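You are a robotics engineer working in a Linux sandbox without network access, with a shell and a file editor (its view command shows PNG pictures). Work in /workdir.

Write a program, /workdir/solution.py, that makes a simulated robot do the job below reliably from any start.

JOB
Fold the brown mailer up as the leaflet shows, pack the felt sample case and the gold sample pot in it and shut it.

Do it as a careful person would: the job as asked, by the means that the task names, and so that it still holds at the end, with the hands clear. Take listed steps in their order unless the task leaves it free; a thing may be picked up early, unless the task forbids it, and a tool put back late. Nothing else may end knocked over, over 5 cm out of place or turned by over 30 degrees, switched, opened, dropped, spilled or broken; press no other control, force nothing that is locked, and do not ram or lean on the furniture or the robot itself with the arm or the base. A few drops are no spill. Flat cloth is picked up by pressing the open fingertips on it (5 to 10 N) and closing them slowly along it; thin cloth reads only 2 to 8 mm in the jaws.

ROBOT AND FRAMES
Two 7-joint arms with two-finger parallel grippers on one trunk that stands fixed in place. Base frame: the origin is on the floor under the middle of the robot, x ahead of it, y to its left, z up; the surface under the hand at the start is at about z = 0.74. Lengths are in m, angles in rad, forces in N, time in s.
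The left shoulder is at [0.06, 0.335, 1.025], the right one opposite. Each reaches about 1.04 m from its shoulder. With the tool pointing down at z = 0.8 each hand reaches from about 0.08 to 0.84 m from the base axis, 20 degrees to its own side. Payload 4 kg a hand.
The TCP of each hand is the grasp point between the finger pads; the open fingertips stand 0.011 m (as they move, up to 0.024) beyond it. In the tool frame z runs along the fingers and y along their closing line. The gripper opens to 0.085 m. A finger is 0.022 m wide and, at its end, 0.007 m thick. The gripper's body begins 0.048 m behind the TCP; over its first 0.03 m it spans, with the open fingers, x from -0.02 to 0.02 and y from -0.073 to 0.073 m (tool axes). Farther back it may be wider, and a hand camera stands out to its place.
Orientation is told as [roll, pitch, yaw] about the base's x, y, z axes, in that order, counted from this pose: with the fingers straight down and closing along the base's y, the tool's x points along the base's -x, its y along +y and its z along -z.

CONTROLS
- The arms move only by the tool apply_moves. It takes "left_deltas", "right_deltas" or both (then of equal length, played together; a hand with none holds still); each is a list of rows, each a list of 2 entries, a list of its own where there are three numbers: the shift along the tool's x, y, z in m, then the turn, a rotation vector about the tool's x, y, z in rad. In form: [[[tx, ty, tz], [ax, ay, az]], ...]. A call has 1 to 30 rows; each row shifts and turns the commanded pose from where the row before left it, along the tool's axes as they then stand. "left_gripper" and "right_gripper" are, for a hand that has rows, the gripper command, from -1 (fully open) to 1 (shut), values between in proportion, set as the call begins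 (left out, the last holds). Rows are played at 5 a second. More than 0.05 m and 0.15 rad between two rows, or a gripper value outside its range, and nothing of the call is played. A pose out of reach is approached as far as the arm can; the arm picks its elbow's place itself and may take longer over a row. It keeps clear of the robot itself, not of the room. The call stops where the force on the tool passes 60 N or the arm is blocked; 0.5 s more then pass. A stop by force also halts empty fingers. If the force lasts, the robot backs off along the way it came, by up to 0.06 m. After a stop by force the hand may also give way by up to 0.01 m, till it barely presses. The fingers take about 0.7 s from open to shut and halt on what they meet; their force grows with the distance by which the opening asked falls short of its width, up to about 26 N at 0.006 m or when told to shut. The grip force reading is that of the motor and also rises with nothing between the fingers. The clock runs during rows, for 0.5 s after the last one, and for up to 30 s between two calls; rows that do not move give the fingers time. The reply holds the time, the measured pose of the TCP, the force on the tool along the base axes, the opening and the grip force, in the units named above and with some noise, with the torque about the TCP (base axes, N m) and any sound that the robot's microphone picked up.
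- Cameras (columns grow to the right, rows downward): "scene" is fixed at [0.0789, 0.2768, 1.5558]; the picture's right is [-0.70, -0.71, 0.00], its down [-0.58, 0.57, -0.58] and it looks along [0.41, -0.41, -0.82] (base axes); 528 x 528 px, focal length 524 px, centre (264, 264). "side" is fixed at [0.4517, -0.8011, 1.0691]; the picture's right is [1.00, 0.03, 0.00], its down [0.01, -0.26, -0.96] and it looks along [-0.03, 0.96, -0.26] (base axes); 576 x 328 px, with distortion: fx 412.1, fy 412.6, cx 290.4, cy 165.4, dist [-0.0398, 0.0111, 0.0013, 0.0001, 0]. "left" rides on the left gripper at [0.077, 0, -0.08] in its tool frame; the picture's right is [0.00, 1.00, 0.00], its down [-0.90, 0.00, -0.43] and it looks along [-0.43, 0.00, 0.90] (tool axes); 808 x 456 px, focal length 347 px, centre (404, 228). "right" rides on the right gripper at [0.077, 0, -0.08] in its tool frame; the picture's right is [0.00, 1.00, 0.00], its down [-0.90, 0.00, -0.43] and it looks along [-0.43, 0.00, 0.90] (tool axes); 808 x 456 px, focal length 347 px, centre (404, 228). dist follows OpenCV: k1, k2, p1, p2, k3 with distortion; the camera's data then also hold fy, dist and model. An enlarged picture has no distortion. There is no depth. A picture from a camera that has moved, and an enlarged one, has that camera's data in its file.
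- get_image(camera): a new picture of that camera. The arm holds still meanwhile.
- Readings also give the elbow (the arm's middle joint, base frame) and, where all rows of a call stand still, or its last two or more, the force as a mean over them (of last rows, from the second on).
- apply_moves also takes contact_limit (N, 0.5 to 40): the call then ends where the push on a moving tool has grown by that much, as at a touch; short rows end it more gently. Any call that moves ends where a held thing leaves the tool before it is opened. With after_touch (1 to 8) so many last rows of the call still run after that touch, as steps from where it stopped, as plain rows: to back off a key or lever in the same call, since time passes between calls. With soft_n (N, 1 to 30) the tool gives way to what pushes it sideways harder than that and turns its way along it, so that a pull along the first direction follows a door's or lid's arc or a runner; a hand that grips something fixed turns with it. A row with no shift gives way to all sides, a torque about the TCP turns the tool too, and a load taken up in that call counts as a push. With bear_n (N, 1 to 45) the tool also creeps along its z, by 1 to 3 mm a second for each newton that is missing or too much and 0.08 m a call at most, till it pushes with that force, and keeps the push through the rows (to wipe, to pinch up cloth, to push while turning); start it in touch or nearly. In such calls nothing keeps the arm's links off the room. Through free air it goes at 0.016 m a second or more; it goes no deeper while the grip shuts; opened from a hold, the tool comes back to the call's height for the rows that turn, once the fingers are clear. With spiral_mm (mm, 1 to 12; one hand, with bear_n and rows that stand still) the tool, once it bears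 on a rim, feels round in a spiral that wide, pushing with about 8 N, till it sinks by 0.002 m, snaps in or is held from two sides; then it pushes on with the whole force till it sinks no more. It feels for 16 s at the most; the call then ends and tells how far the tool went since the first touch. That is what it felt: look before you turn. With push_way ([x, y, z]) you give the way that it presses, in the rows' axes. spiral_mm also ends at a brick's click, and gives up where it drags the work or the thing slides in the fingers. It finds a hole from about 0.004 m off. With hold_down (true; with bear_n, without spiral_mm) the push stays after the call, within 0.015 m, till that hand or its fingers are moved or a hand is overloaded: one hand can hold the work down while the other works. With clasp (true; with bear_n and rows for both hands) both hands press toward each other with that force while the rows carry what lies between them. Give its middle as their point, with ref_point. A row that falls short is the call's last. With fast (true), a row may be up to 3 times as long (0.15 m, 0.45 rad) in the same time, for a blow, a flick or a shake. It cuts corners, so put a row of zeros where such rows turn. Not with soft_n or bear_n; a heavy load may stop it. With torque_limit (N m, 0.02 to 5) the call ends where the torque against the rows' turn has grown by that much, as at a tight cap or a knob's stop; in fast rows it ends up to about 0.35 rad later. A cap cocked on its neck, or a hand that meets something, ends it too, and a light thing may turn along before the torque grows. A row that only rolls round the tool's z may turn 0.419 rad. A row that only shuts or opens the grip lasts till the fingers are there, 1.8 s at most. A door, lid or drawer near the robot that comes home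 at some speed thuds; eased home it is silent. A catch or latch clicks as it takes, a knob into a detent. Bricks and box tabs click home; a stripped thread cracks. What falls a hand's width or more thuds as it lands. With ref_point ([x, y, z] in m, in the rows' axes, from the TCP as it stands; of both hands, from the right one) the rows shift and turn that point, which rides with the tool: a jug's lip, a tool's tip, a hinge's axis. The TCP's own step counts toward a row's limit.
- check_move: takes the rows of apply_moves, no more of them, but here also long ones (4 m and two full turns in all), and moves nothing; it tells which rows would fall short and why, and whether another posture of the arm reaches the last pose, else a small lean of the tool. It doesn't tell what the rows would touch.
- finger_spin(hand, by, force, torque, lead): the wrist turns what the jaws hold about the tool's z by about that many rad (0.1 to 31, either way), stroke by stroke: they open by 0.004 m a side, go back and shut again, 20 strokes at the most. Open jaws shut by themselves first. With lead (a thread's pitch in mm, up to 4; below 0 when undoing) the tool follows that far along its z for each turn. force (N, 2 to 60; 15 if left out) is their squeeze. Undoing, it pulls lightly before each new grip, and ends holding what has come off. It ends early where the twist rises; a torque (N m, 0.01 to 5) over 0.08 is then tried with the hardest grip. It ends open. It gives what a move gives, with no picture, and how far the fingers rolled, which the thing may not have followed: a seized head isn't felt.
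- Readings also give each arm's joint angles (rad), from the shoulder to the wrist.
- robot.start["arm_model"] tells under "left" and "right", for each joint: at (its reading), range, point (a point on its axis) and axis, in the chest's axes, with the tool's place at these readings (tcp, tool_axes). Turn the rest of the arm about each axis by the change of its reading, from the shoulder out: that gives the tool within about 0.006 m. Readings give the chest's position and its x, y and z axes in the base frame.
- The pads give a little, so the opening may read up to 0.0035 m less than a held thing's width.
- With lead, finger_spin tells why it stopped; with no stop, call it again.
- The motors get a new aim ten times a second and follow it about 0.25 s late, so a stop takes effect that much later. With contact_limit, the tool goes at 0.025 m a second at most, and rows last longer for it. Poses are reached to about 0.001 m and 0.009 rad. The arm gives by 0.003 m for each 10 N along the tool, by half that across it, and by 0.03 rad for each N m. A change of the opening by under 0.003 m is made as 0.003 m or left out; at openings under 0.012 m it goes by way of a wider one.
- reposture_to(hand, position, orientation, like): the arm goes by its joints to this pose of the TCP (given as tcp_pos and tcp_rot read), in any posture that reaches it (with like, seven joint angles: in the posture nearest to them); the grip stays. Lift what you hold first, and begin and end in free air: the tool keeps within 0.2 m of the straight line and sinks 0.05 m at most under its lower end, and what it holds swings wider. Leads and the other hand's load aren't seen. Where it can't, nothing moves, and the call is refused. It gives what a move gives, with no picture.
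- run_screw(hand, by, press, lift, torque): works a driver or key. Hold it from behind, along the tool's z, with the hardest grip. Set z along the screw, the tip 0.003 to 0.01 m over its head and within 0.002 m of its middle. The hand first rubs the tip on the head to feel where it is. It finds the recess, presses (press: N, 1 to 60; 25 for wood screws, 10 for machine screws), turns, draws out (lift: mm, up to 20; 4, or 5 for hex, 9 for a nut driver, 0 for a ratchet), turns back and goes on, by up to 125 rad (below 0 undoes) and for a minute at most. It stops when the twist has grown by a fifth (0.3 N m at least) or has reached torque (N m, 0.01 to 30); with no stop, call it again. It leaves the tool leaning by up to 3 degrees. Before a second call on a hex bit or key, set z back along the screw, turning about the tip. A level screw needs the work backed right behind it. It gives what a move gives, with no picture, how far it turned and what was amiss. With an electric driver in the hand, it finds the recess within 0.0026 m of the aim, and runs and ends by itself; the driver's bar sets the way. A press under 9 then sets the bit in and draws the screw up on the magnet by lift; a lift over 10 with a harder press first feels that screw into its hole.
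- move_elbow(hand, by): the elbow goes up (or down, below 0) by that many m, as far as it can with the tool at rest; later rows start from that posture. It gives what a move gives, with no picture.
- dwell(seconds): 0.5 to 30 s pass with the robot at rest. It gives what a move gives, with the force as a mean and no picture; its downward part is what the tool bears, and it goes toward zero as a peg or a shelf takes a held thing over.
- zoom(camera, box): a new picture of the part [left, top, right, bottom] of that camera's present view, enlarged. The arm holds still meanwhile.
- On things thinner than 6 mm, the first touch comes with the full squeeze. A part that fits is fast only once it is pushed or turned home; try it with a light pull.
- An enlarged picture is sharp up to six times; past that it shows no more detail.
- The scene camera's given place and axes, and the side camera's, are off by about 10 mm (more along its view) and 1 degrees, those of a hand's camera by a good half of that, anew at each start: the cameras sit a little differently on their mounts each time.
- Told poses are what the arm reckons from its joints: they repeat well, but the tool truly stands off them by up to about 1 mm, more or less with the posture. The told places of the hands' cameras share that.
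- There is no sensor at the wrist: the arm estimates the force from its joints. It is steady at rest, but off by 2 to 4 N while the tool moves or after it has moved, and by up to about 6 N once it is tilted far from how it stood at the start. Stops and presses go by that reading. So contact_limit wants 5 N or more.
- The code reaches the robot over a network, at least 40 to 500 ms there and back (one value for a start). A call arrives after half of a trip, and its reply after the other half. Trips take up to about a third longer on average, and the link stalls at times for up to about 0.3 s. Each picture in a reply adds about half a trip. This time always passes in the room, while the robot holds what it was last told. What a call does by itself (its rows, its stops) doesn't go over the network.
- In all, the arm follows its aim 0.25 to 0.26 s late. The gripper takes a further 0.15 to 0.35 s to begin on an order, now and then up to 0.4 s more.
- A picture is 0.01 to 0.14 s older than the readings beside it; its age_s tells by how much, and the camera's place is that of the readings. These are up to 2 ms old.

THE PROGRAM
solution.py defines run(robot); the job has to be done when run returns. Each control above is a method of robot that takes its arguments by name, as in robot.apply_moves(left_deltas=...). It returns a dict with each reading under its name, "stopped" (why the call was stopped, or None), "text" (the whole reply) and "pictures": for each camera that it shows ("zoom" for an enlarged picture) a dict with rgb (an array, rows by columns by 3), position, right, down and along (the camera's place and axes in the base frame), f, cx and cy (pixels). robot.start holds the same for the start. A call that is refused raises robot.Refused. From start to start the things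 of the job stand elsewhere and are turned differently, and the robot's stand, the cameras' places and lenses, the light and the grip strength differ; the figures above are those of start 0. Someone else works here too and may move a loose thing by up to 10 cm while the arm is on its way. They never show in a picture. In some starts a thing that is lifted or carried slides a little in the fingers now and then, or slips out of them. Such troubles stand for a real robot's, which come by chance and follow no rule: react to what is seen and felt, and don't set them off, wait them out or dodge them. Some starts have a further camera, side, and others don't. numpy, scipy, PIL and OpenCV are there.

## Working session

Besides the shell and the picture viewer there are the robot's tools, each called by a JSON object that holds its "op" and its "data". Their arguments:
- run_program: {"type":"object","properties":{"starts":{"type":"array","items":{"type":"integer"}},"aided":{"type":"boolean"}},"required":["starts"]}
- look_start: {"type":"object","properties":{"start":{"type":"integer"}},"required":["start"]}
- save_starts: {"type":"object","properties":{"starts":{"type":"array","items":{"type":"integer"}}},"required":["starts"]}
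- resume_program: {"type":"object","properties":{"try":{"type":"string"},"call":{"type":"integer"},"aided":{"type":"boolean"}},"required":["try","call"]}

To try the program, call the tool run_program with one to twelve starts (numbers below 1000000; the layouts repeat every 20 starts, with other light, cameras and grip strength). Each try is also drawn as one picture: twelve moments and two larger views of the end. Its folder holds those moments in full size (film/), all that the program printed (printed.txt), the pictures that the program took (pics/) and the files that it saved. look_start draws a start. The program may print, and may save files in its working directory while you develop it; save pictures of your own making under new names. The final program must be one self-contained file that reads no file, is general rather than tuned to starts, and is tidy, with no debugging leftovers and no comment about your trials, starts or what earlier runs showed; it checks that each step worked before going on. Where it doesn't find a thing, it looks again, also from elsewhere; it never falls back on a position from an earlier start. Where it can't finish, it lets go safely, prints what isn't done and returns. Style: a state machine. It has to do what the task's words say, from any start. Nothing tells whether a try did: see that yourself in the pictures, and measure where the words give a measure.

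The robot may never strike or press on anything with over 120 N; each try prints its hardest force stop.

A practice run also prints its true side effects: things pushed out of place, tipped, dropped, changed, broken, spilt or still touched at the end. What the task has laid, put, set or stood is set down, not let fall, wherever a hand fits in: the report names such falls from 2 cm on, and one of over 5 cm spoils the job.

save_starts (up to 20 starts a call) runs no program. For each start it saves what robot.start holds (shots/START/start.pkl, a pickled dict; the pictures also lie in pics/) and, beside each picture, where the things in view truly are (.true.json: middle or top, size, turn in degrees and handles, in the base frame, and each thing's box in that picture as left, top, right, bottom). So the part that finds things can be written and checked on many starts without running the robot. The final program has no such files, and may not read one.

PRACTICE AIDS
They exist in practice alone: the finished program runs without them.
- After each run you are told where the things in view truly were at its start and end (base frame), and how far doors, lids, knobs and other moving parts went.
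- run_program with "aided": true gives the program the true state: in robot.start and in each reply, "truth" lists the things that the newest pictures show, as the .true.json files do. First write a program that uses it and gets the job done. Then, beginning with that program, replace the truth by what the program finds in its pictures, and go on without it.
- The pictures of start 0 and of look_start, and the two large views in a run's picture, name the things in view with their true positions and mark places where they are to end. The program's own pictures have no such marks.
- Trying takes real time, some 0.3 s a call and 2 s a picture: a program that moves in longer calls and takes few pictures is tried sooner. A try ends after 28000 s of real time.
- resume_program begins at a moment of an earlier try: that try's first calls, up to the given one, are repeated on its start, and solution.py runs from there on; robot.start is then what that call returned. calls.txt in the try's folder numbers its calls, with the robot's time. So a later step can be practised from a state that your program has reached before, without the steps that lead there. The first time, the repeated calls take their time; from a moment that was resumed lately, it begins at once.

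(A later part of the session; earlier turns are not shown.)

{"op": "resume_program", "data": {"try": "041_start202", "call": 226, "aided": true}}

```text
start 202: the program ran to its end; ended at 535 s after 89 calls; force stops 0; side effects: none; picture: runs/043_start202/film.png
truly, at the start (base frame, m): brown mailer middle [0.383, 0.05, 0.741], turned -116.0 degrees; felt sample case middle [0.542, 0.289, 0.748], turned 125.0 degrees; brown mailer inside top [0.387, 0.048, 0.743], turned -116.0 degrees; gold sample pot middle [0.633, -0.182, 0.748], turned 118.0 degrees; brown mailer right lid wing middle [0.493, -0.117, 0.741], turned to 0.0 degrees (shut 90.0, open 0.0); brown mailer right back ear middle [0.41, -0.09, 0.741], turned to 0.0 degrees (shut 90.0, open 0.0); brown mailer left inner wall middle [0.465, 0.22, 0.741], turned to 0.0 degrees (shut 90.0, open 0.0); brown mailer tuck flap middle [0.61, -0.059, 0.741], turned to -0.0 degrees (shut 90.0, open 0.0); brown mailer lid middle [0.537, -0.024, 0.741], turned to -0.0 degrees (shut 90.0, open 0.0); brown mailer left wall top middle [0.451, 0.191, 0.741], turned to 0.0 degrees (shut 90.0, open 0.0); brown mailer left outer wall middle [0.436, 0.161, 0.741], turned to -0.0 degrees (shut 90.0, open 0.0); brown mailer left back ear middle [0.509, 0.117, 0.741], turned to 0.0 degrees (shut 90.0, open 0.0); brown mailer back wall middle [0.461, 0.013, 0.741], turned to -0.0 degrees (shut 90.0, open 0.0); brown mailer right wall top middle [0.316, -0.09, 0.741], turned to 0.0 degrees (shut 90.0, open 0.0); brown mailer right inner wall middle [0.302, -0.12, 0.741], turned to 0.0 degrees (shut 90.0, open 0.0); brown mailer left front ear middle [0.357, 0.19, 0.741], turned to -0.0 degrees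 (shut 90.0, open 0.0)
truly, at the end (base frame, m): brown mailer middle [0.462, -0.057, 0.741], turned -89.0 degrees; brown mailer inside top [0.466, -0.057, 0.743], turned -89.0 degrees; gold sample pot middle [0.415, -0.339, 0.748], turned 118.0 degrees; brown mailer lid middle [0.522, -0.056, 0.855], turned to 0.7 degrees (shut 90.0, open 0.0); brown mailer tuck flap middle [0.523, -0.056, 0.936], turned to 4.0 degrees (shut 90.0, open 0.0); brown mailer back wall middle [0.519, -0.056, 0.771], turned to 87.6 degrees (shut 90.0, open 0.0); brown mailer front wall middle [0.404, -0.058, 0.771], turned to 87.7 degrees (shut 90.0, open 0.0); brown mailer right wall top middle [0.463, -0.147, 0.8], turned to 93.5 degrees (shut 90.0, open 0.0); brown mailer right lid wing middle [0.524, -0.159, 0.856], turned to 1.1 degrees (shut 90.0, open 0.0); brown mailer right front ear middle [0.43, -0.148, 0.771], turned to 89.5 degrees (shut 90.0, open 0.0); brown mailer right inner wall middle [0.463, -0.143, 0.771], turned to 85.8 degrees (shut 90.0, open 0.0); brown mailer right outer wall middle [0.463, -0.15, 0.771], turned to 89.5 degrees (shut 90.0, open 0.0); brown mailer right back ear middle [0.496, -0.146, 0.771], turned to 89.5 degrees (shut 90.0, open 0.0); brown mailer left front ear middle [0.385, 0.05, 0.769], turned to -41.9 degrees (shut 90.0, open 0.0); brown mailer left outer wall middle [0.459, 0.066, 0.742], turned to 0.0 degrees (shut 90.0, open 0.0); brown mailer left wall top middle [0.459, 0.099, 0.742], turned to -0.1 degrees (shut 90.0, open 0.0)
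truly, parts that move: brown mailer right lid wing turns from 90 (shut) to 0 (open) degrees: 0 at the start, 0 to 1.3 on the way, 1.1 at the end; brown mailer right back ear turns from 90 (shut) to 0 (open) degrees: 0 at the start, -35 to 127.6 on the way, 89.5 at the end; brown mailer left inner wall turns from 90 (shut) to 0 (open) degrees: 0 at the start, 0 to 0.1 on the way, 0.1 at the end; brown mailer tuck flap turns from 90 (shut) to 0 (open) degrees: -0 at the start, -0 to 4.2 on the way, 4 at the end; brown mailer lid turns from 90 (shut) to 0 (open) degrees: -0 at the start, -0 to 5.3 on the way, 0.7 at the end; brown mailer left wall top turns from 90 (shut) to 0 (open) degrees: 0 at the start, -0.1 to 0 on the way, -0.1 at the end; brown mailer left outer wall turns from 90 (shut) to 0 (open) degrees: -0 at the start, -0 to 1.4 on the way, 0 at the end; brown mailer left back ear turns from 90 (shut) to 0 (open) degrees: 0 at the start, -35 to 0 on the way, -35 at the end
```

```bash
cd /workdir; cat runs/043_start202/log.txt | grep -E "^ *(left|propped|roll|shut|press|8 )" | sed -E 's/ l(fe|be|out|in)-?[0-9]+//g; s/ tuck[0-9] / /; s/ t[0-9]+ / /; s/ E[0-9]+ q6.*//' | cut -c1-130
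```

```text
  left     #271 [460 -60] -89.0 0 front82 back79 rfe77 rbe75 rout44 rtop36 rin7 L[-2,2,31]w0 R[1,2,-1]w24
  propped  #277 [460 -60] -89.0 0 front87 back83 rfe78 rbe72 rout28 L[-1,2,31]w0 R[0,1,-1]w0
  roll     #279 [460 -60] -89.0 0 front87 back83 rfe78 rbe72 rout29 rtop36 rin7 L[-1,1,31]w0 R[0,1,0]w49
  roll     #282 [461 -60] -89.0 0 front83 back79 rfe88 rbe88 rout84 rtop57 rin20 L[-1,1,31]w0 R[0,0,1]w49
  roll     #285 [461 -60] -89.0 0 front83 back80 rfe90 rbe95 rout90 rtop68 rin66 L[-1,2,31]w0 R[2,-1,2]w36
  shut     #290 [461 -60] -89.0 0 front83 back82 rfe90 rbe90 rout90 rtop65 rin115 L[-1,2,31]w0 R[0,-1,-2]w9
  press    #298 [460 -61] -89.0 1 front83 back82 rfe89 rbe89 rout89 rtop71 rin101 L[-3,6,17]w0 R[2,-1,-2]w15
  press    #301 [463 -61] -90.0 3 front83 back83 rfe90 rbe90 rout90 rtop80 rin99 L[-3,7,27]w0 R[2,-3,0]w14
  press    #304 [464 -61] -90.0 3 front87 back87 rfe90 rbe90 rout90 rtop95 rin86 L[-4,7,27]w0 R[3,-3,-1]w15
8 ight wall in #315 [462 -57] -89.0 0 front88 back88 rfe90 rbe90 rout90 rtop94 rin86 L[0,0,0]w0 R[1,2,-1]w30
```

```bash
cd /workdir && ls && ls dev && wc -l dev/motion.py dev/fold.py dev/sight.py dev/job.py && ls runs | tail -20
```

```text
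dev
m0.png
m1.png
pics
runs
shots
solution.py
start0
t.png
base.py
build.py
e1.py
e2.py
e3.py
e4.py
ed.py
fold.py
geo.py
handpics.py
ik.py
job.py
k1.py
k2.py
k3.py
k4.py
k5.py
k6.py
l1.py
l2.py
l3.py
l4.py
l45.py
l5.py
l6.py
lay.py
lg
lj.py
lrun.py
lsim.py
motion.py
old
old41
real.py
rect.py
rect2.py
rj.py
s1.py
s2.py
s3.py
s4.py
seat.py
seq.py
sight.py
sm
t1.py
t2.py
t3.py
true_poses.npy
v1.py
v2.py
wall.py
  279 dev/motion.py
  469 dev/fold.py
  356 dev/sight.py
  508 dev/job.py
 1612 total
037_start116
037_start117
038_start120
038_start123
038_start125
038_start135
038_start136
038_start137
039_start120
040_start120
041_start201
041_start202
041_start204
041_start206
041_start207
041_start208
041_start216
041_start217
042_start202
043_start202
```

```bash
cd /workdir && cat dev/job.py
```

```text
# ---------------------------------------------------------------- the job

class Item:
    """A thing to pack: how to find it, its width in the fingers, and its place and the hand's spin in the tray."""

    def __init__(self, name, find, width, radius, spot, spin):
        self.name, self.find, self.width, self.radius, self.spot, self.spin = name, find, width, radius, spot, spin
        self.round = radius == width / 2
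        self.pose, self.hand = None, None


GRIP_Z = 5                       # of the fingertips over a thing's underside
WAYPOINT = 228, -45              # beside the tray, where a hand can roll freely
LOOKOUTS = (((150, -20, 265), FRONT, (10, -5)), ((165, 20, 265), BACK, (15, -12)), ((180, 30, 265), OUTWARD, (0, 0)),
            ((260, 150, 265), BACK, (0, 0)), ((280, -40, 265), BACK, (-5, -15)))
HAND_BALLS = [(82, 0, 112, 20), (60, 30, 165, 25), (60, -30, 165, 25), (-44, 0, 115, 18), (0, 0, 140, 40),
              (0, 62, 60, 16), (0, -62, 60, 16), (0, 58, 95, 16), (0, -58, 95, 16)]
FINISHED_SIDE = {"outer": 90, "top": 88, "inner": 92, "front ear": 90, "back ear": 90}


class Job:
    """The state machine. Each state looks first, does what is left of its step and checks the result."""

    def __init__(self, robot):
        self.robot, self.arms = robot, Arms(robot)
        self.folder, (self.left, self.right) = Folder(self.arms), self.arms.hands
        self.cameras = {hand: Camera() for hand in self.arms.hands}
        self.case = Item("felt sample case", find_case, 42, 36, (27, 0), -110)
        self.pot = Item("gold sample pot", find_pot, 44, 22, (37, 0), -142)
        self.angles, self.latched, self.carrying = dict.fromkeys(PANELS, 0), set(), None
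        self.folded = set()                              # the ears and wings whose sweep went all the way
        self.in_work = self.upset = ()                  # the creases being folded, and those to gauge anew after trouble
        self.chart = self.first = self.second = None
        left, right = self.arms.hands
        self.states = {  # state: (what it does, the state to go on from after trouble)
            "find the things": (self.survey, None),
            "make room": (self.make_room, None),
            "square the blank": (self.square, None),
            "loosen the front wall": (self.loosen_front, "square the blank"),
            "raise the back wall": (self.raise_back, None),
            "move the blank to the work place": (lambda: self.shift(self.second), None),
            "raise the front wall": (self.raise_front, None),
            "fold the right ears in": (lambda: self.fold_ears(right), "raise the front wall"),
            "roll the right wall in": (lambda: self.fold_side(right), "raise the front wall"),
            "fold the left ears in": (lambda: self.fold_ears(left), None),
            "roll the left wall in": (lambda: self.fold_side(left), "fold the left ears in"),
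            "pack the felt sample case": (lambda: self.pack(self.case), None),
            "pack the gold sample pot": (lambda: self.pack(self.pot), "pack the felt sample case"),
            "stand the lid up": (self.stand_lid_up, None),
            "fold the wings in": (self.fold_wings, None),
            "bend the tuck flap": (self.bend_tuck, None),
            "shut the lid": (self.shut, "stand the lid up")}

    def run(self):
        names, troubles = list(self.states), {}
        state = names[0]
        while state is not None:
            action, fallback = self.states[state]
            try:
                action()
                state = (names + [None])[names.index(state) + 1]
            except (Trouble, self.robot.Refused) as trouble:
                print(f"Trouble at '{state}': {trouble}")
                troubles[state] = troubles.get(state, 0) + 1
                self.retreat()
                self.upset = self.in_work
                if troubles[state] > 3:
                    print("Not done:", ", ".join(names[names.index(state):]) + ".")
                    return
                state = fallback or state
        print("Done: the mailer is folded, packed and shut.")

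    def both(self, value):
        return dict.fromkeys(self.arms.hands, value)

    # -- looking

    def look(self, *hands):
        return [View(self.robot.get_image(camera=hand.name)["pictures"][hand.name], self.cameras[hand], hand.pads())
                for hand in hands or self.arms.hands]

    def look_from(self, frame, lookout):
        self.arms.travel({hand: hand.place(frame, *lookout, width=OPEN) for hand in self.arms.hands}, self.both(OPEN))
        return self.look()

    def track(self, views, unsure):
        """Fits the mailer to these pictures; tells whether the fit is sound."""
        last, fits, unsure = self.folder.frame.pose, [], list(dict.fromkeys([*self.upset, *unsure]))
        for pose in last, search(views, self.angles, last, (120, 120, 36)):
            angles = gauge(views, pose, self.angles, unsure)
            loose = {name: 1.5 if name.split()[0] in self.latched and "wing" not in name else 5 for name in angles if angles[name]}
            fits.append(Fit(views, pose, angles, loose))
            if fits[0].sound and fits[0].bare < 0.01:
                break
        fit = max(fits, key=lambda fit: cover(views, fit.pose, fit.angles))
        if fit.sound:
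            self.folder.frame, self.angles, self.upset = table_frame(fit.pose), fit.angles, ()
        return fit.sound

    def locate(self, *unsure):
        """Finds the mailer and the angles of these creases, from elsewhere if need be."""
        if self.track(self.look(), unsure):
            return
        if self.folder.holder or self.folder.clamper or self.carrying:
            raise Trouble("the mailer is not as expected")
        self.rise()
        frame, views = square_frame(*self.folder.frame.pose[:2]), []
        for lookout in LOOKOUTS[1:]:
            views += self.look_from(frame, lookout)
            if self.track(views, unsure) or self.track(views, [name for name in PANELS if self.angles[name] or name in unsure]):
                return
        raise Trouble("the mailer is not in sight")

    def spot(self, item, views):
        """Takes a thing's pose from the nearest picture that shows it; tells whether one did."""
        finds = [(np.linalg.norm(view.position - [*pose[:2], TABLE]), view, pose) for view in views if (pose := item.find(view)) is not None]
        if finds:
            _, view, item.pose = min(finds, key=lambda find: find[0])
            if self.in_tray(item) and (pose := item.find(view, CARD)) is not None:
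                item.pose = pose
        return bool(finds)

    def seek(self, item):
        self.rise()
        frame = square_frame(*self.folder.frame.pose[:2])
        if not any(self.spot(item, self.look_from(frame, LOOKOUTS[k])) for k in (4, 3, 1, 2, 0)):
            raise Trouble(f"the {item.name} is not in sight")

    def in_tray(self, item):
        return bool(self.latched) and (abs(self.folder.frame.local([*item.pose[:2], TABLE])[:2]) < (HALF_X, HALF_Y)).all()

    # -- getting ready and getting out

    def ready(self, stations, *unsure):
        """Parks the hands, finds the mailer and, if it has strayed, brings it back to the work place."""
        self.in_work = unsure or self.in_work
        self.folder.park(stations)
        self.locate(*unsure)
        movable = self.angles["back"] > 70 and self.angles["lid"] < 15 and not self.folder.holder
        if movable and self.strayed(self.second, 35, 10):
            self.shift(self.second)
        self.folder.park(stations)

    def strayed(self, goal, distance, angle):
        miss = self.folder.frame.pose - goal.pose
        return np.hypot(*miss[:2]) > distance or abs(miss[2]) > angle

    def expect(self, what, least):
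        """Checks that these creases stand at these angles at least."""
        self.locate(*least)
        if any(self.angles[name] < angle for name, angle in least.items()):
            raise Trouble(f"{what} did not stay")

    def rise(self):
        """Takes both hands straight up, over the lid's height, and out to their sides."""
        frame = square_frame(*self.folder.frame.pose[:2])
        self.arms.travel({hand: hand.shifted(z=max(0, 255 - hand.tip_in(frame)[2])) for hand in self.arms.hands})
        for hand in self.arms.hands:
            self.folder.unflip(hand)
            spin = np.clip(hand.spin_in(frame), OUTWARD, FRONT)
            self.arms.travel({hand: hand.place(frame, (150 if spin > -135 else 200, -50, 255), spin)})

    def retreat(self):
        """Sets down what is carried, lets go of the mailer and takes the hands clear."""
        self.folder.holder = self.folder.clamper = None
        for step in self.set_down, *(lambda hand=hand: self.let_go(hand) for hand in self.arms.hands), self.rise:
            try:
                step()
            except (Trouble, self.robot.Refused) as trouble:
                print("Trouble in letting go:", trouble)

    def let_go(self, hand):
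        hand.aim = hand.pose.copy()
        if hand.opening > 1.3 and hand.width < 30:
            self.arms.move({hand: [hand.aim] * 2}, {hand: 30})
        if hand.tip_in(self.folder.frame)[2] < 230:
            self.arms.travel({hand: hand.drawn_back(50)}, step=20)

    def set_down(self):
        """Lowers a carried thing till it touches, and lets go of it."""
        if self.carrying:
            item, self.carrying = self.carrying, None
            hand = item.hand
            self.arms.move({hand: hand.shifted(z=GRIP_Z - 6 - hand.tip_in(self.folder.frame)[2])}, step=3, contact_limit=6)
            self.arms.move({hand: [hand.aim] * 3}, {hand: item.width + 8})
            self.arms.travel({hand: hand.shifted(z=25)}, step=15)

    # -- the blank

    def survey(self):
        frame = square_frame(430, np.clip((self.left.pose[1] + self.right.pose[1]) / 2, -50, 40))
        self.folder.frame, views = frame, self.look()
        self.arms.raise_elbow()
        for count, lookout in enumerate(LOOKOUTS):
            views += self.look_from(frame, lookout)
            if count == 1:
                self.arms.reposture(self.left)
            if count >= 2:
                for camera in self.cameras.values():
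                    camera.learn_card([view for view in views if view.camera is camera])
                for view in views:
                    view.forget()
                fit = Fit(views, search(views[-6:], {}, (450, 20, -90), (160, 240, 180)), {}, {}, list(self.cameras.values()))
                if fit.sound and all([self.spot(item, views) for item in (self.case, self.pot)]):
                    self.folder.frame = table_frame(fit.pose)
                    self.chart = Chart(views, fit.pose, [self.case.pose, self.pot.pose])
                    self.first, self.second = self.chart.places()
                    return
        raise Trouble("the mailer, the case and the pot are not all in sight")

    def make_room(self, margin=10):
        """Sets aside what lies where the blank will go."""
        swept = self.chart.swept(self.folder.frame.pose, self.first, self.second)
        for item, other in (self.pot, self.case), (self.case, self.pot):
            if swept[self.chart.index(item.pose[:2])] < item.radius + margin:
                hand = self.pick(item, self.second)
                goal = self.chart.parking(swept, item.pose, item.radius, other.pose, hand)
                self.arms.travel({hand: hand.shifted(*(goal - item.pose[:2]))}, step=20)
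                self.check_grip(item)
                self.set_down()
                self.arms.travel({hand: hand.shifted(z=90)}, {hand: 76})
                item.pose[:2] = goal
                self.spot(item, self.look(hand))
                self.rise()

    def square(self):
        """Slides the blank to its first place and makes sure that nothing has got in its way meanwhile."""
        self.shift(self.first)
        self.rise()
        views = self.look_from(self.first, LOOKOUTS[3])
        for item in self.case, self.pot:
            self.spot(item, views)
        self.make_room(-5)

    def shift(self, goal):
        """Brings the mailer to this place."""
        for _ in range(7):
            if self.latched:
                self.folder.park(self.both(AT_BACK))
            elif self.right.tip_in(self.folder.frame)[2] > 200 or self.angles["back"] > 20:
                self.folder.park(self.both(BESIDE), square_frame(*self.folder.frame.pose[:2]))
            self.locate()
            if not self.strayed(goal, 15, 4):
                return
            if self.latched:
                self.folder.carry(self.right, goal)
            elif self.angles["back"] > 20:
                self.folder.slide(goal, [((-180, -15), (180, -15))])
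            else:
                self.folder.slide(goal, [((-120, 10), (120, 10)), ((0, -85), (0, 155))])
        raise Trouble("the mailer does not get to its place")

    def hold_flat(self):
        if not self.folder.holder:
            self.ready(self.both(BESIDE))
            if self.strayed(self.first, 25, 8):
                self.shift(self.first)
                self.ready(self.both(BESIDE))
        self.folder.hold(self.left, (5, 80), OUTWARD, (20, 0), OPEN, 42)
        self.locate()

    def loosen_front(self):
        for push in PUSHES[:2]:
            self.hold_flat()
            self.folder.loosen_front(self.right, push)
            self.angles["front"] = 20
            self.ready({self.right: BESIDE}, "front")
            if self.angles["front"] > 14:
                return
        self.first = square_frame(max(self.first.origin[0] - 22, 300), self.first.origin[1])
        raise Trouble("the front wall does not come off the table")

    def raise_back(self):
        if not self.folder.holder:
            self.ready(self.both(BESIDE), "back", "tuck")
        for push in PUSHES:
            if self.angles["back"] < 35:
                self.hold_flat()
                if self.folder.swing_lid(self.right, self.left, push):
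                    self.angles.update(back=56, tuck=12, lid=1)
                self.locate("back", "tuck")
        if self.angles["back"] < 35:
            raise Trouble("the lid does not come off the table")
        self.folder.hold_side(self.left)
        self.folder.back_wall(self.right, self.tuck_edge())
        self.angles.update({"back": 89, "tuck": 5, "left back ear": -37, "right back ear": -37})
        self.expect("the back wall", {"back": 76})

    def raise_front(self):
        self.ready({self.right: BESIDE, self.left: AT_FRONT}, "front")
        if self.angles["front"] < 76:
            self.folder.hold_base(self.left, (50, 21), (14, -17))
            self.locate()
            self.folder.front_wall(self.right)
            self.angles.update({"front": 91, "left front ear": -43, "right front ear": -43})
            self.folder.park({self.right: BESIDE})
            self.expect("the front wall", {"front": 76})

    def hold_for(self, hand, station, *unsure):
        """Has the other hand hold the base down, while this one waits beside the mailer."""
        holder = self.arms.other(hand)
        if self.folder.holder is not holder:
            self.ready({hand: station, holder: AT_FRONT}, *unsure)
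        self.folder.hold_base(holder)
        self.ready({hand: station}, *unsure)

    def fold_ears(self, hand):
        back, front = hand.name + " back ear", hand.name + " front ear"
        if self.angles[hand.name + " outer"] > 22:
            return
        self.hold_for(hand, BESIDE, back, front)
        for ear, sweep in (back, self.folder.back_ear), (front, self.folder.front_ear):
            if ear not in self.folded or self.angles[ear] < 15:
                sweep(hand)
                self.angles[ear] = 70
                self.folded.add(ear)
                self.folder.unflip(hand)
        self.folder.park({hand: AT_BACK})
        self.expect("an ear", {back: 15, front: 15})

    def fold_side(self, hand):
        outer, top, inner = (f"{hand.name} {name}" for name in ("outer", "top", "inner"))
        self.folded.clear()
        self.hold_for(hand, AT_BACK, outer, top, inner)
        if self.angles[top] < 25 and self.angles[outer] > 22:
            self.folder.flatten_side(hand)
            self.angles[outer] = 10
        for push in PUSHES:
            if self.angles[outer] <= 22 and self.folder.raise_side(hand, push):
                self.angles.update({outer: 40, top: 37, inner: 11})
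            elif self.angles[outer] <= 22:
                self.hold_for(hand, AT_BACK, inner)
        if self.angles[outer] <= 22:
            raise Trouble("the side wall does not come off the table")
        if not self.latched:
            self.folder.prop_walls(hand)
        self.folder.roll_side(hand)
        rolled = hand.opening < 28
        clicked = self.folder.seat_tabs(hand, self.arms.other(hand))
        if rolled:
            self.angles.update({f"{hand.name} {name}": angle for name, angle in FINISHED_SIDE.items()}, back=88, front=88)
        if not clicked:
            raise Trouble("the tabs did not click")
        self.latched.add(hand.name)

    # -- the things

    def over(self, item, spin, z, width=None):
        """The pose of the item's hand over it. The hand leans a little toward its camera."""
        lean = turn([0, 0, spin - FRONT])[:2, :2] @ [0, -6]
        return item.hand.place(square_frame(*item.pose[:2]), (0, 0, z), spin, lean, width=item.width)

    def grip_spin(self, item, opening, liked):
        """The hand's spin, of those that fit the thing, that keeps clearest of all around it."""
        other = self.pot if item is self.case else self.case
        solids = solids_at(self.folder.frame.pose, self.angles)
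        around = np.array([a + t * (b - a) for solid in solids for a in solid[::2] for b in solid[1::2] for t in np.linspace(0, 1, 9)])
        around = np.vstack([around[around[:, 2] > TABLE + 6], [(*(other.pose[:2] + other.radius * np.array([cos(a), sin(a)])), TABLE + 12) for a in range(0, 360, 20)]])
        balls = np.array(HAND_BALLS + [(0, k * (opening / 2 + 5), z, 10) for k in (1, -1) for z in (5, 20, 35)])

        def cost(spin):
            pose = self.over(item, spin, GRIP_Z)
            points = pose[:3] + (balls[:, :3] * [1, 1, -1] + [0, 0, 15]) @ tool_axes(pose).T
            gaps = np.linalg.norm(points[:, None] - around, axis=2).min(1) - balls[:, 3]
            rooms = self.chart.room_at(points) - balls[:, 3]
            return 0.05 * abs(spin - liked) + np.clip(8 - gaps, 0, None).sum() + 0.1 * np.clip(8 - rooms, 0, 40).sum()
        along = item.hand.side * item.pose[2] + 90
        return min(range(-390, -99, 15) if item.round else [s for s in along + 180 * np.arange(-4, 3) if -400 < s < -95], key=cost)

    def route(self, item, frame, spin, z):
        """From beside the tray to a thing, round the tray's walls and lid."""
        x, y = (frame.local([*item.pose[:2], TABLE]) * [item.hand.side, 1, 1])[:2]
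        corners = [] if self.in_tray(item) or not self.latched else [WAYPOINT, (max(x, WAYPOINT[0]), y)]
        end = self.over(item, spin, z)
        return [np.r_[item.hand.place(frame, (*corner, 0), spin)[:2], end[2:]] for corner in corners] + [end]

    def pick(self, item, frame):
        """Looks at a thing from above till it lies where it was seen, grips it and lifts it a little."""
        for _ in range(4):
            inside = self.in_tray(item)
            hand = item.hand = item.hand if inside and item.hand else self.left if item.pose[1] > frame.origin[1] else self.right
            floor, opening = (CARD, item.width + 14) if inside else (0, 76)
            spin, seen = self.grip_spin(item, opening, item.spin if inside else INWARD), item.pose.copy()
            path = self.route(item, frame, spin, 110)
            if np.linalg.norm((path[-1] - hand.aim)[:3]) < 110:
                path = path[-1:]
            self.arms.travel({hand: [np.r_[path[0][:2], max(hand.aim[2], path[0][2]), hand.aim[3:]]] + path}, {hand: 76})
            if not self.spot(item, self.look(hand)):
                self.seek(item)
                continue
            turned = 0 if item.round else abs((item.pose[2] - seen[2] + 90) % 180 - 90)
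            if np.linalg.norm((item.pose - seen)[:2]) < 5 and turned < 4:
                break
        else:
            raise Trouble(f"the {item.name} does not lie still in sight")
        spin += 0 if item.round else hand.side * ((item.pose[2] - seen[2] + 90) % 180 - 90)
        self.arms.travel({hand: self.over(item, spin, 70 if inside else 36)}, {hand: opening})
        if not self.arms.move({hand: self.over(item, spin, floor + GRIP_Z)}, step=5, contact_limit=8):
            raise Trouble(f"the fingers meet something beside the {item.name}")
        self.arms.move({hand: [hand.aim] * 4}, {hand: 0})
        self.carrying = item
        self.arms.move({hand: hand.shifted(z=9)}, step=5)
        self.check_grip(item)
        self.folder.note("picked")
        return hand

    def check_grip(self, item):
        if abs(item.hand.opening - item.width) > 4:
            self.carrying = item if item.hand.opening > 8 else None
            raise Trouble(f"the {item.name} is not in the fingers")

    def packed(self, item):
        """Tells whether a thing lies at its place in the tray, or near it."""
        if not self.in_tray(item) or item.hand is None:
            return False
        x, y, _ = self.folder.frame.local([*item.pose[:2], TABLE])
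        return abs(x * item.hand.side - item.spot[0]) < 10 and abs(y - item.spot[1]) < 10

    def pack(self, item):
        self.ready(self.both(AT_BACK))
        self.spot(item, self.look())
        if self.packed(item):
            return
        hand = self.pick(item, self.folder.frame)
        lean = turn([0, 0, item.spin - FRONT])[:2, :2] @ [0, -6]

        def pose(x, y, z):
            return self.folder.at(hand, (x, y, z), item.spin, lean, width=item.width)
        if not self.in_tray(item):
            spin = hand.spin_in(square_frame(0, 0))
            self.arms.travel({hand: self.route(item, self.folder.frame, spin, 26)[::-1] + [pose(*WAYPOINT, 26)]}, step=25)
            self.check_grip(item)
            self.locate()
            self.arms.travel({hand: [pose(205, -25, 35), pose(160, -15, 84), pose(*item.spot, 84)]}, step=30)
            self.check_grip(item)
        self.arms.move({hand: pose(*item.spot, CARD + GRIP_Z + 10)}, step=20)
        self.set_down()
        self.arms.travel({hand: pose(*item.spot, 85)}, step=20)
        self.arms.travel({hand: pose(*item.spot, 120)}, {hand: 76})
        item.pose[:2] = hand.pose[:2]
        if not (self.spot(item, self.look(hand)) and self.packed(item)):
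            raise Trouble(f"the {item.name} does not lie at its place")

    # -- the lid

    def tuck_edge(self):
        """The y and z of the tuck flap's free edge."""
        return slabs(self.angles)[list(PANELS).index("tuck")][3, 1:]

    def stand_lid_up(self):
        """A lid whose tuck flap has missed the tray stays half open, and has to start afresh."""
        self.ready(self.both(ABOVE), "lid", "tuck")
        if 15 < self.angles["lid"] < 65:
            self.folder.park({self.right: AT_BACK})
            self.folder.stand_lid_up(self.left, self.right, self.tuck_edge())
            self.angles["lid"] = -5
            self.ready(self.both(ABOVE), "lid", "tuck")
            if self.angles["lid"] > 15:
                raise Trouble("the lid did not stay up")

    def fold_wings(self):
        wings = {hand: hand.name + " wing" for hand in (self.right, self.left)}
        self.ready(self.both(ABOVE), *wings.values())
        for hand, wing in wings.items():
            if wing not in self.folded or self.angles[wing] < 45:
                self.ready(self.both(AT_BACK))
                self.folder.clamp(self.arms.other(hand))
                self.folder.fold_wing(hand)
                self.angles[wing] = 92
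                self.folded.add(wing)
        self.folder.park(self.both(ABOVE))
        self.expect("a wing", dict.fromkeys(wings.values(), 45))

    def bend_tuck(self):
        self.ready(self.both(ABOVE), "lid", "tuck")
        if self.angles["tuck"] < 30:
            self.ready({self.left: AT_BACK})
            self.folder.clamp(self.left)
            tuck = slabs(self.angles)[list(PANELS).index("tuck")].mean(0)
            self.folder.fold_tuck(self.right, np.degrees(np.arctan2(tuck[1] - HALF_Y, tuck[2] - WALL)))
            self.angles.update(tuck=45, lid=-8)
            self.folder.park(self.both(ABOVE))
            self.expect("the tuck flap", {"tuck": 30})

    def shut(self):
        if self.angles["lid"] < 65:
            self.ready({self.left: AT_BACK, self.right: ABOVE})
            way_back = self.folder.back_stop(self.left)
            self.track(self.look(self.right), ())
            self.folder.shut_lid(self.right, self.left)
            self.arms.travel({self.left: way_back})
        self.check_lid(65)
        if not self.folder.press_lid(self.right):
            raise Trouble("the lid does not go home")
        self.check_lid(78)

    def check_lid(self, least):
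        """Takes the lid for sprung half open unless the pictures show it down this far."""
        self.angles.update(lid=48, tuck=55)
        self.ready(self.both(ABOVE), "lid", "tuck")
        if self.angles["lid"] < least:
            raise Trouble("the lid did not stay shut")


def run(robot):
    Job(robot).run()
```

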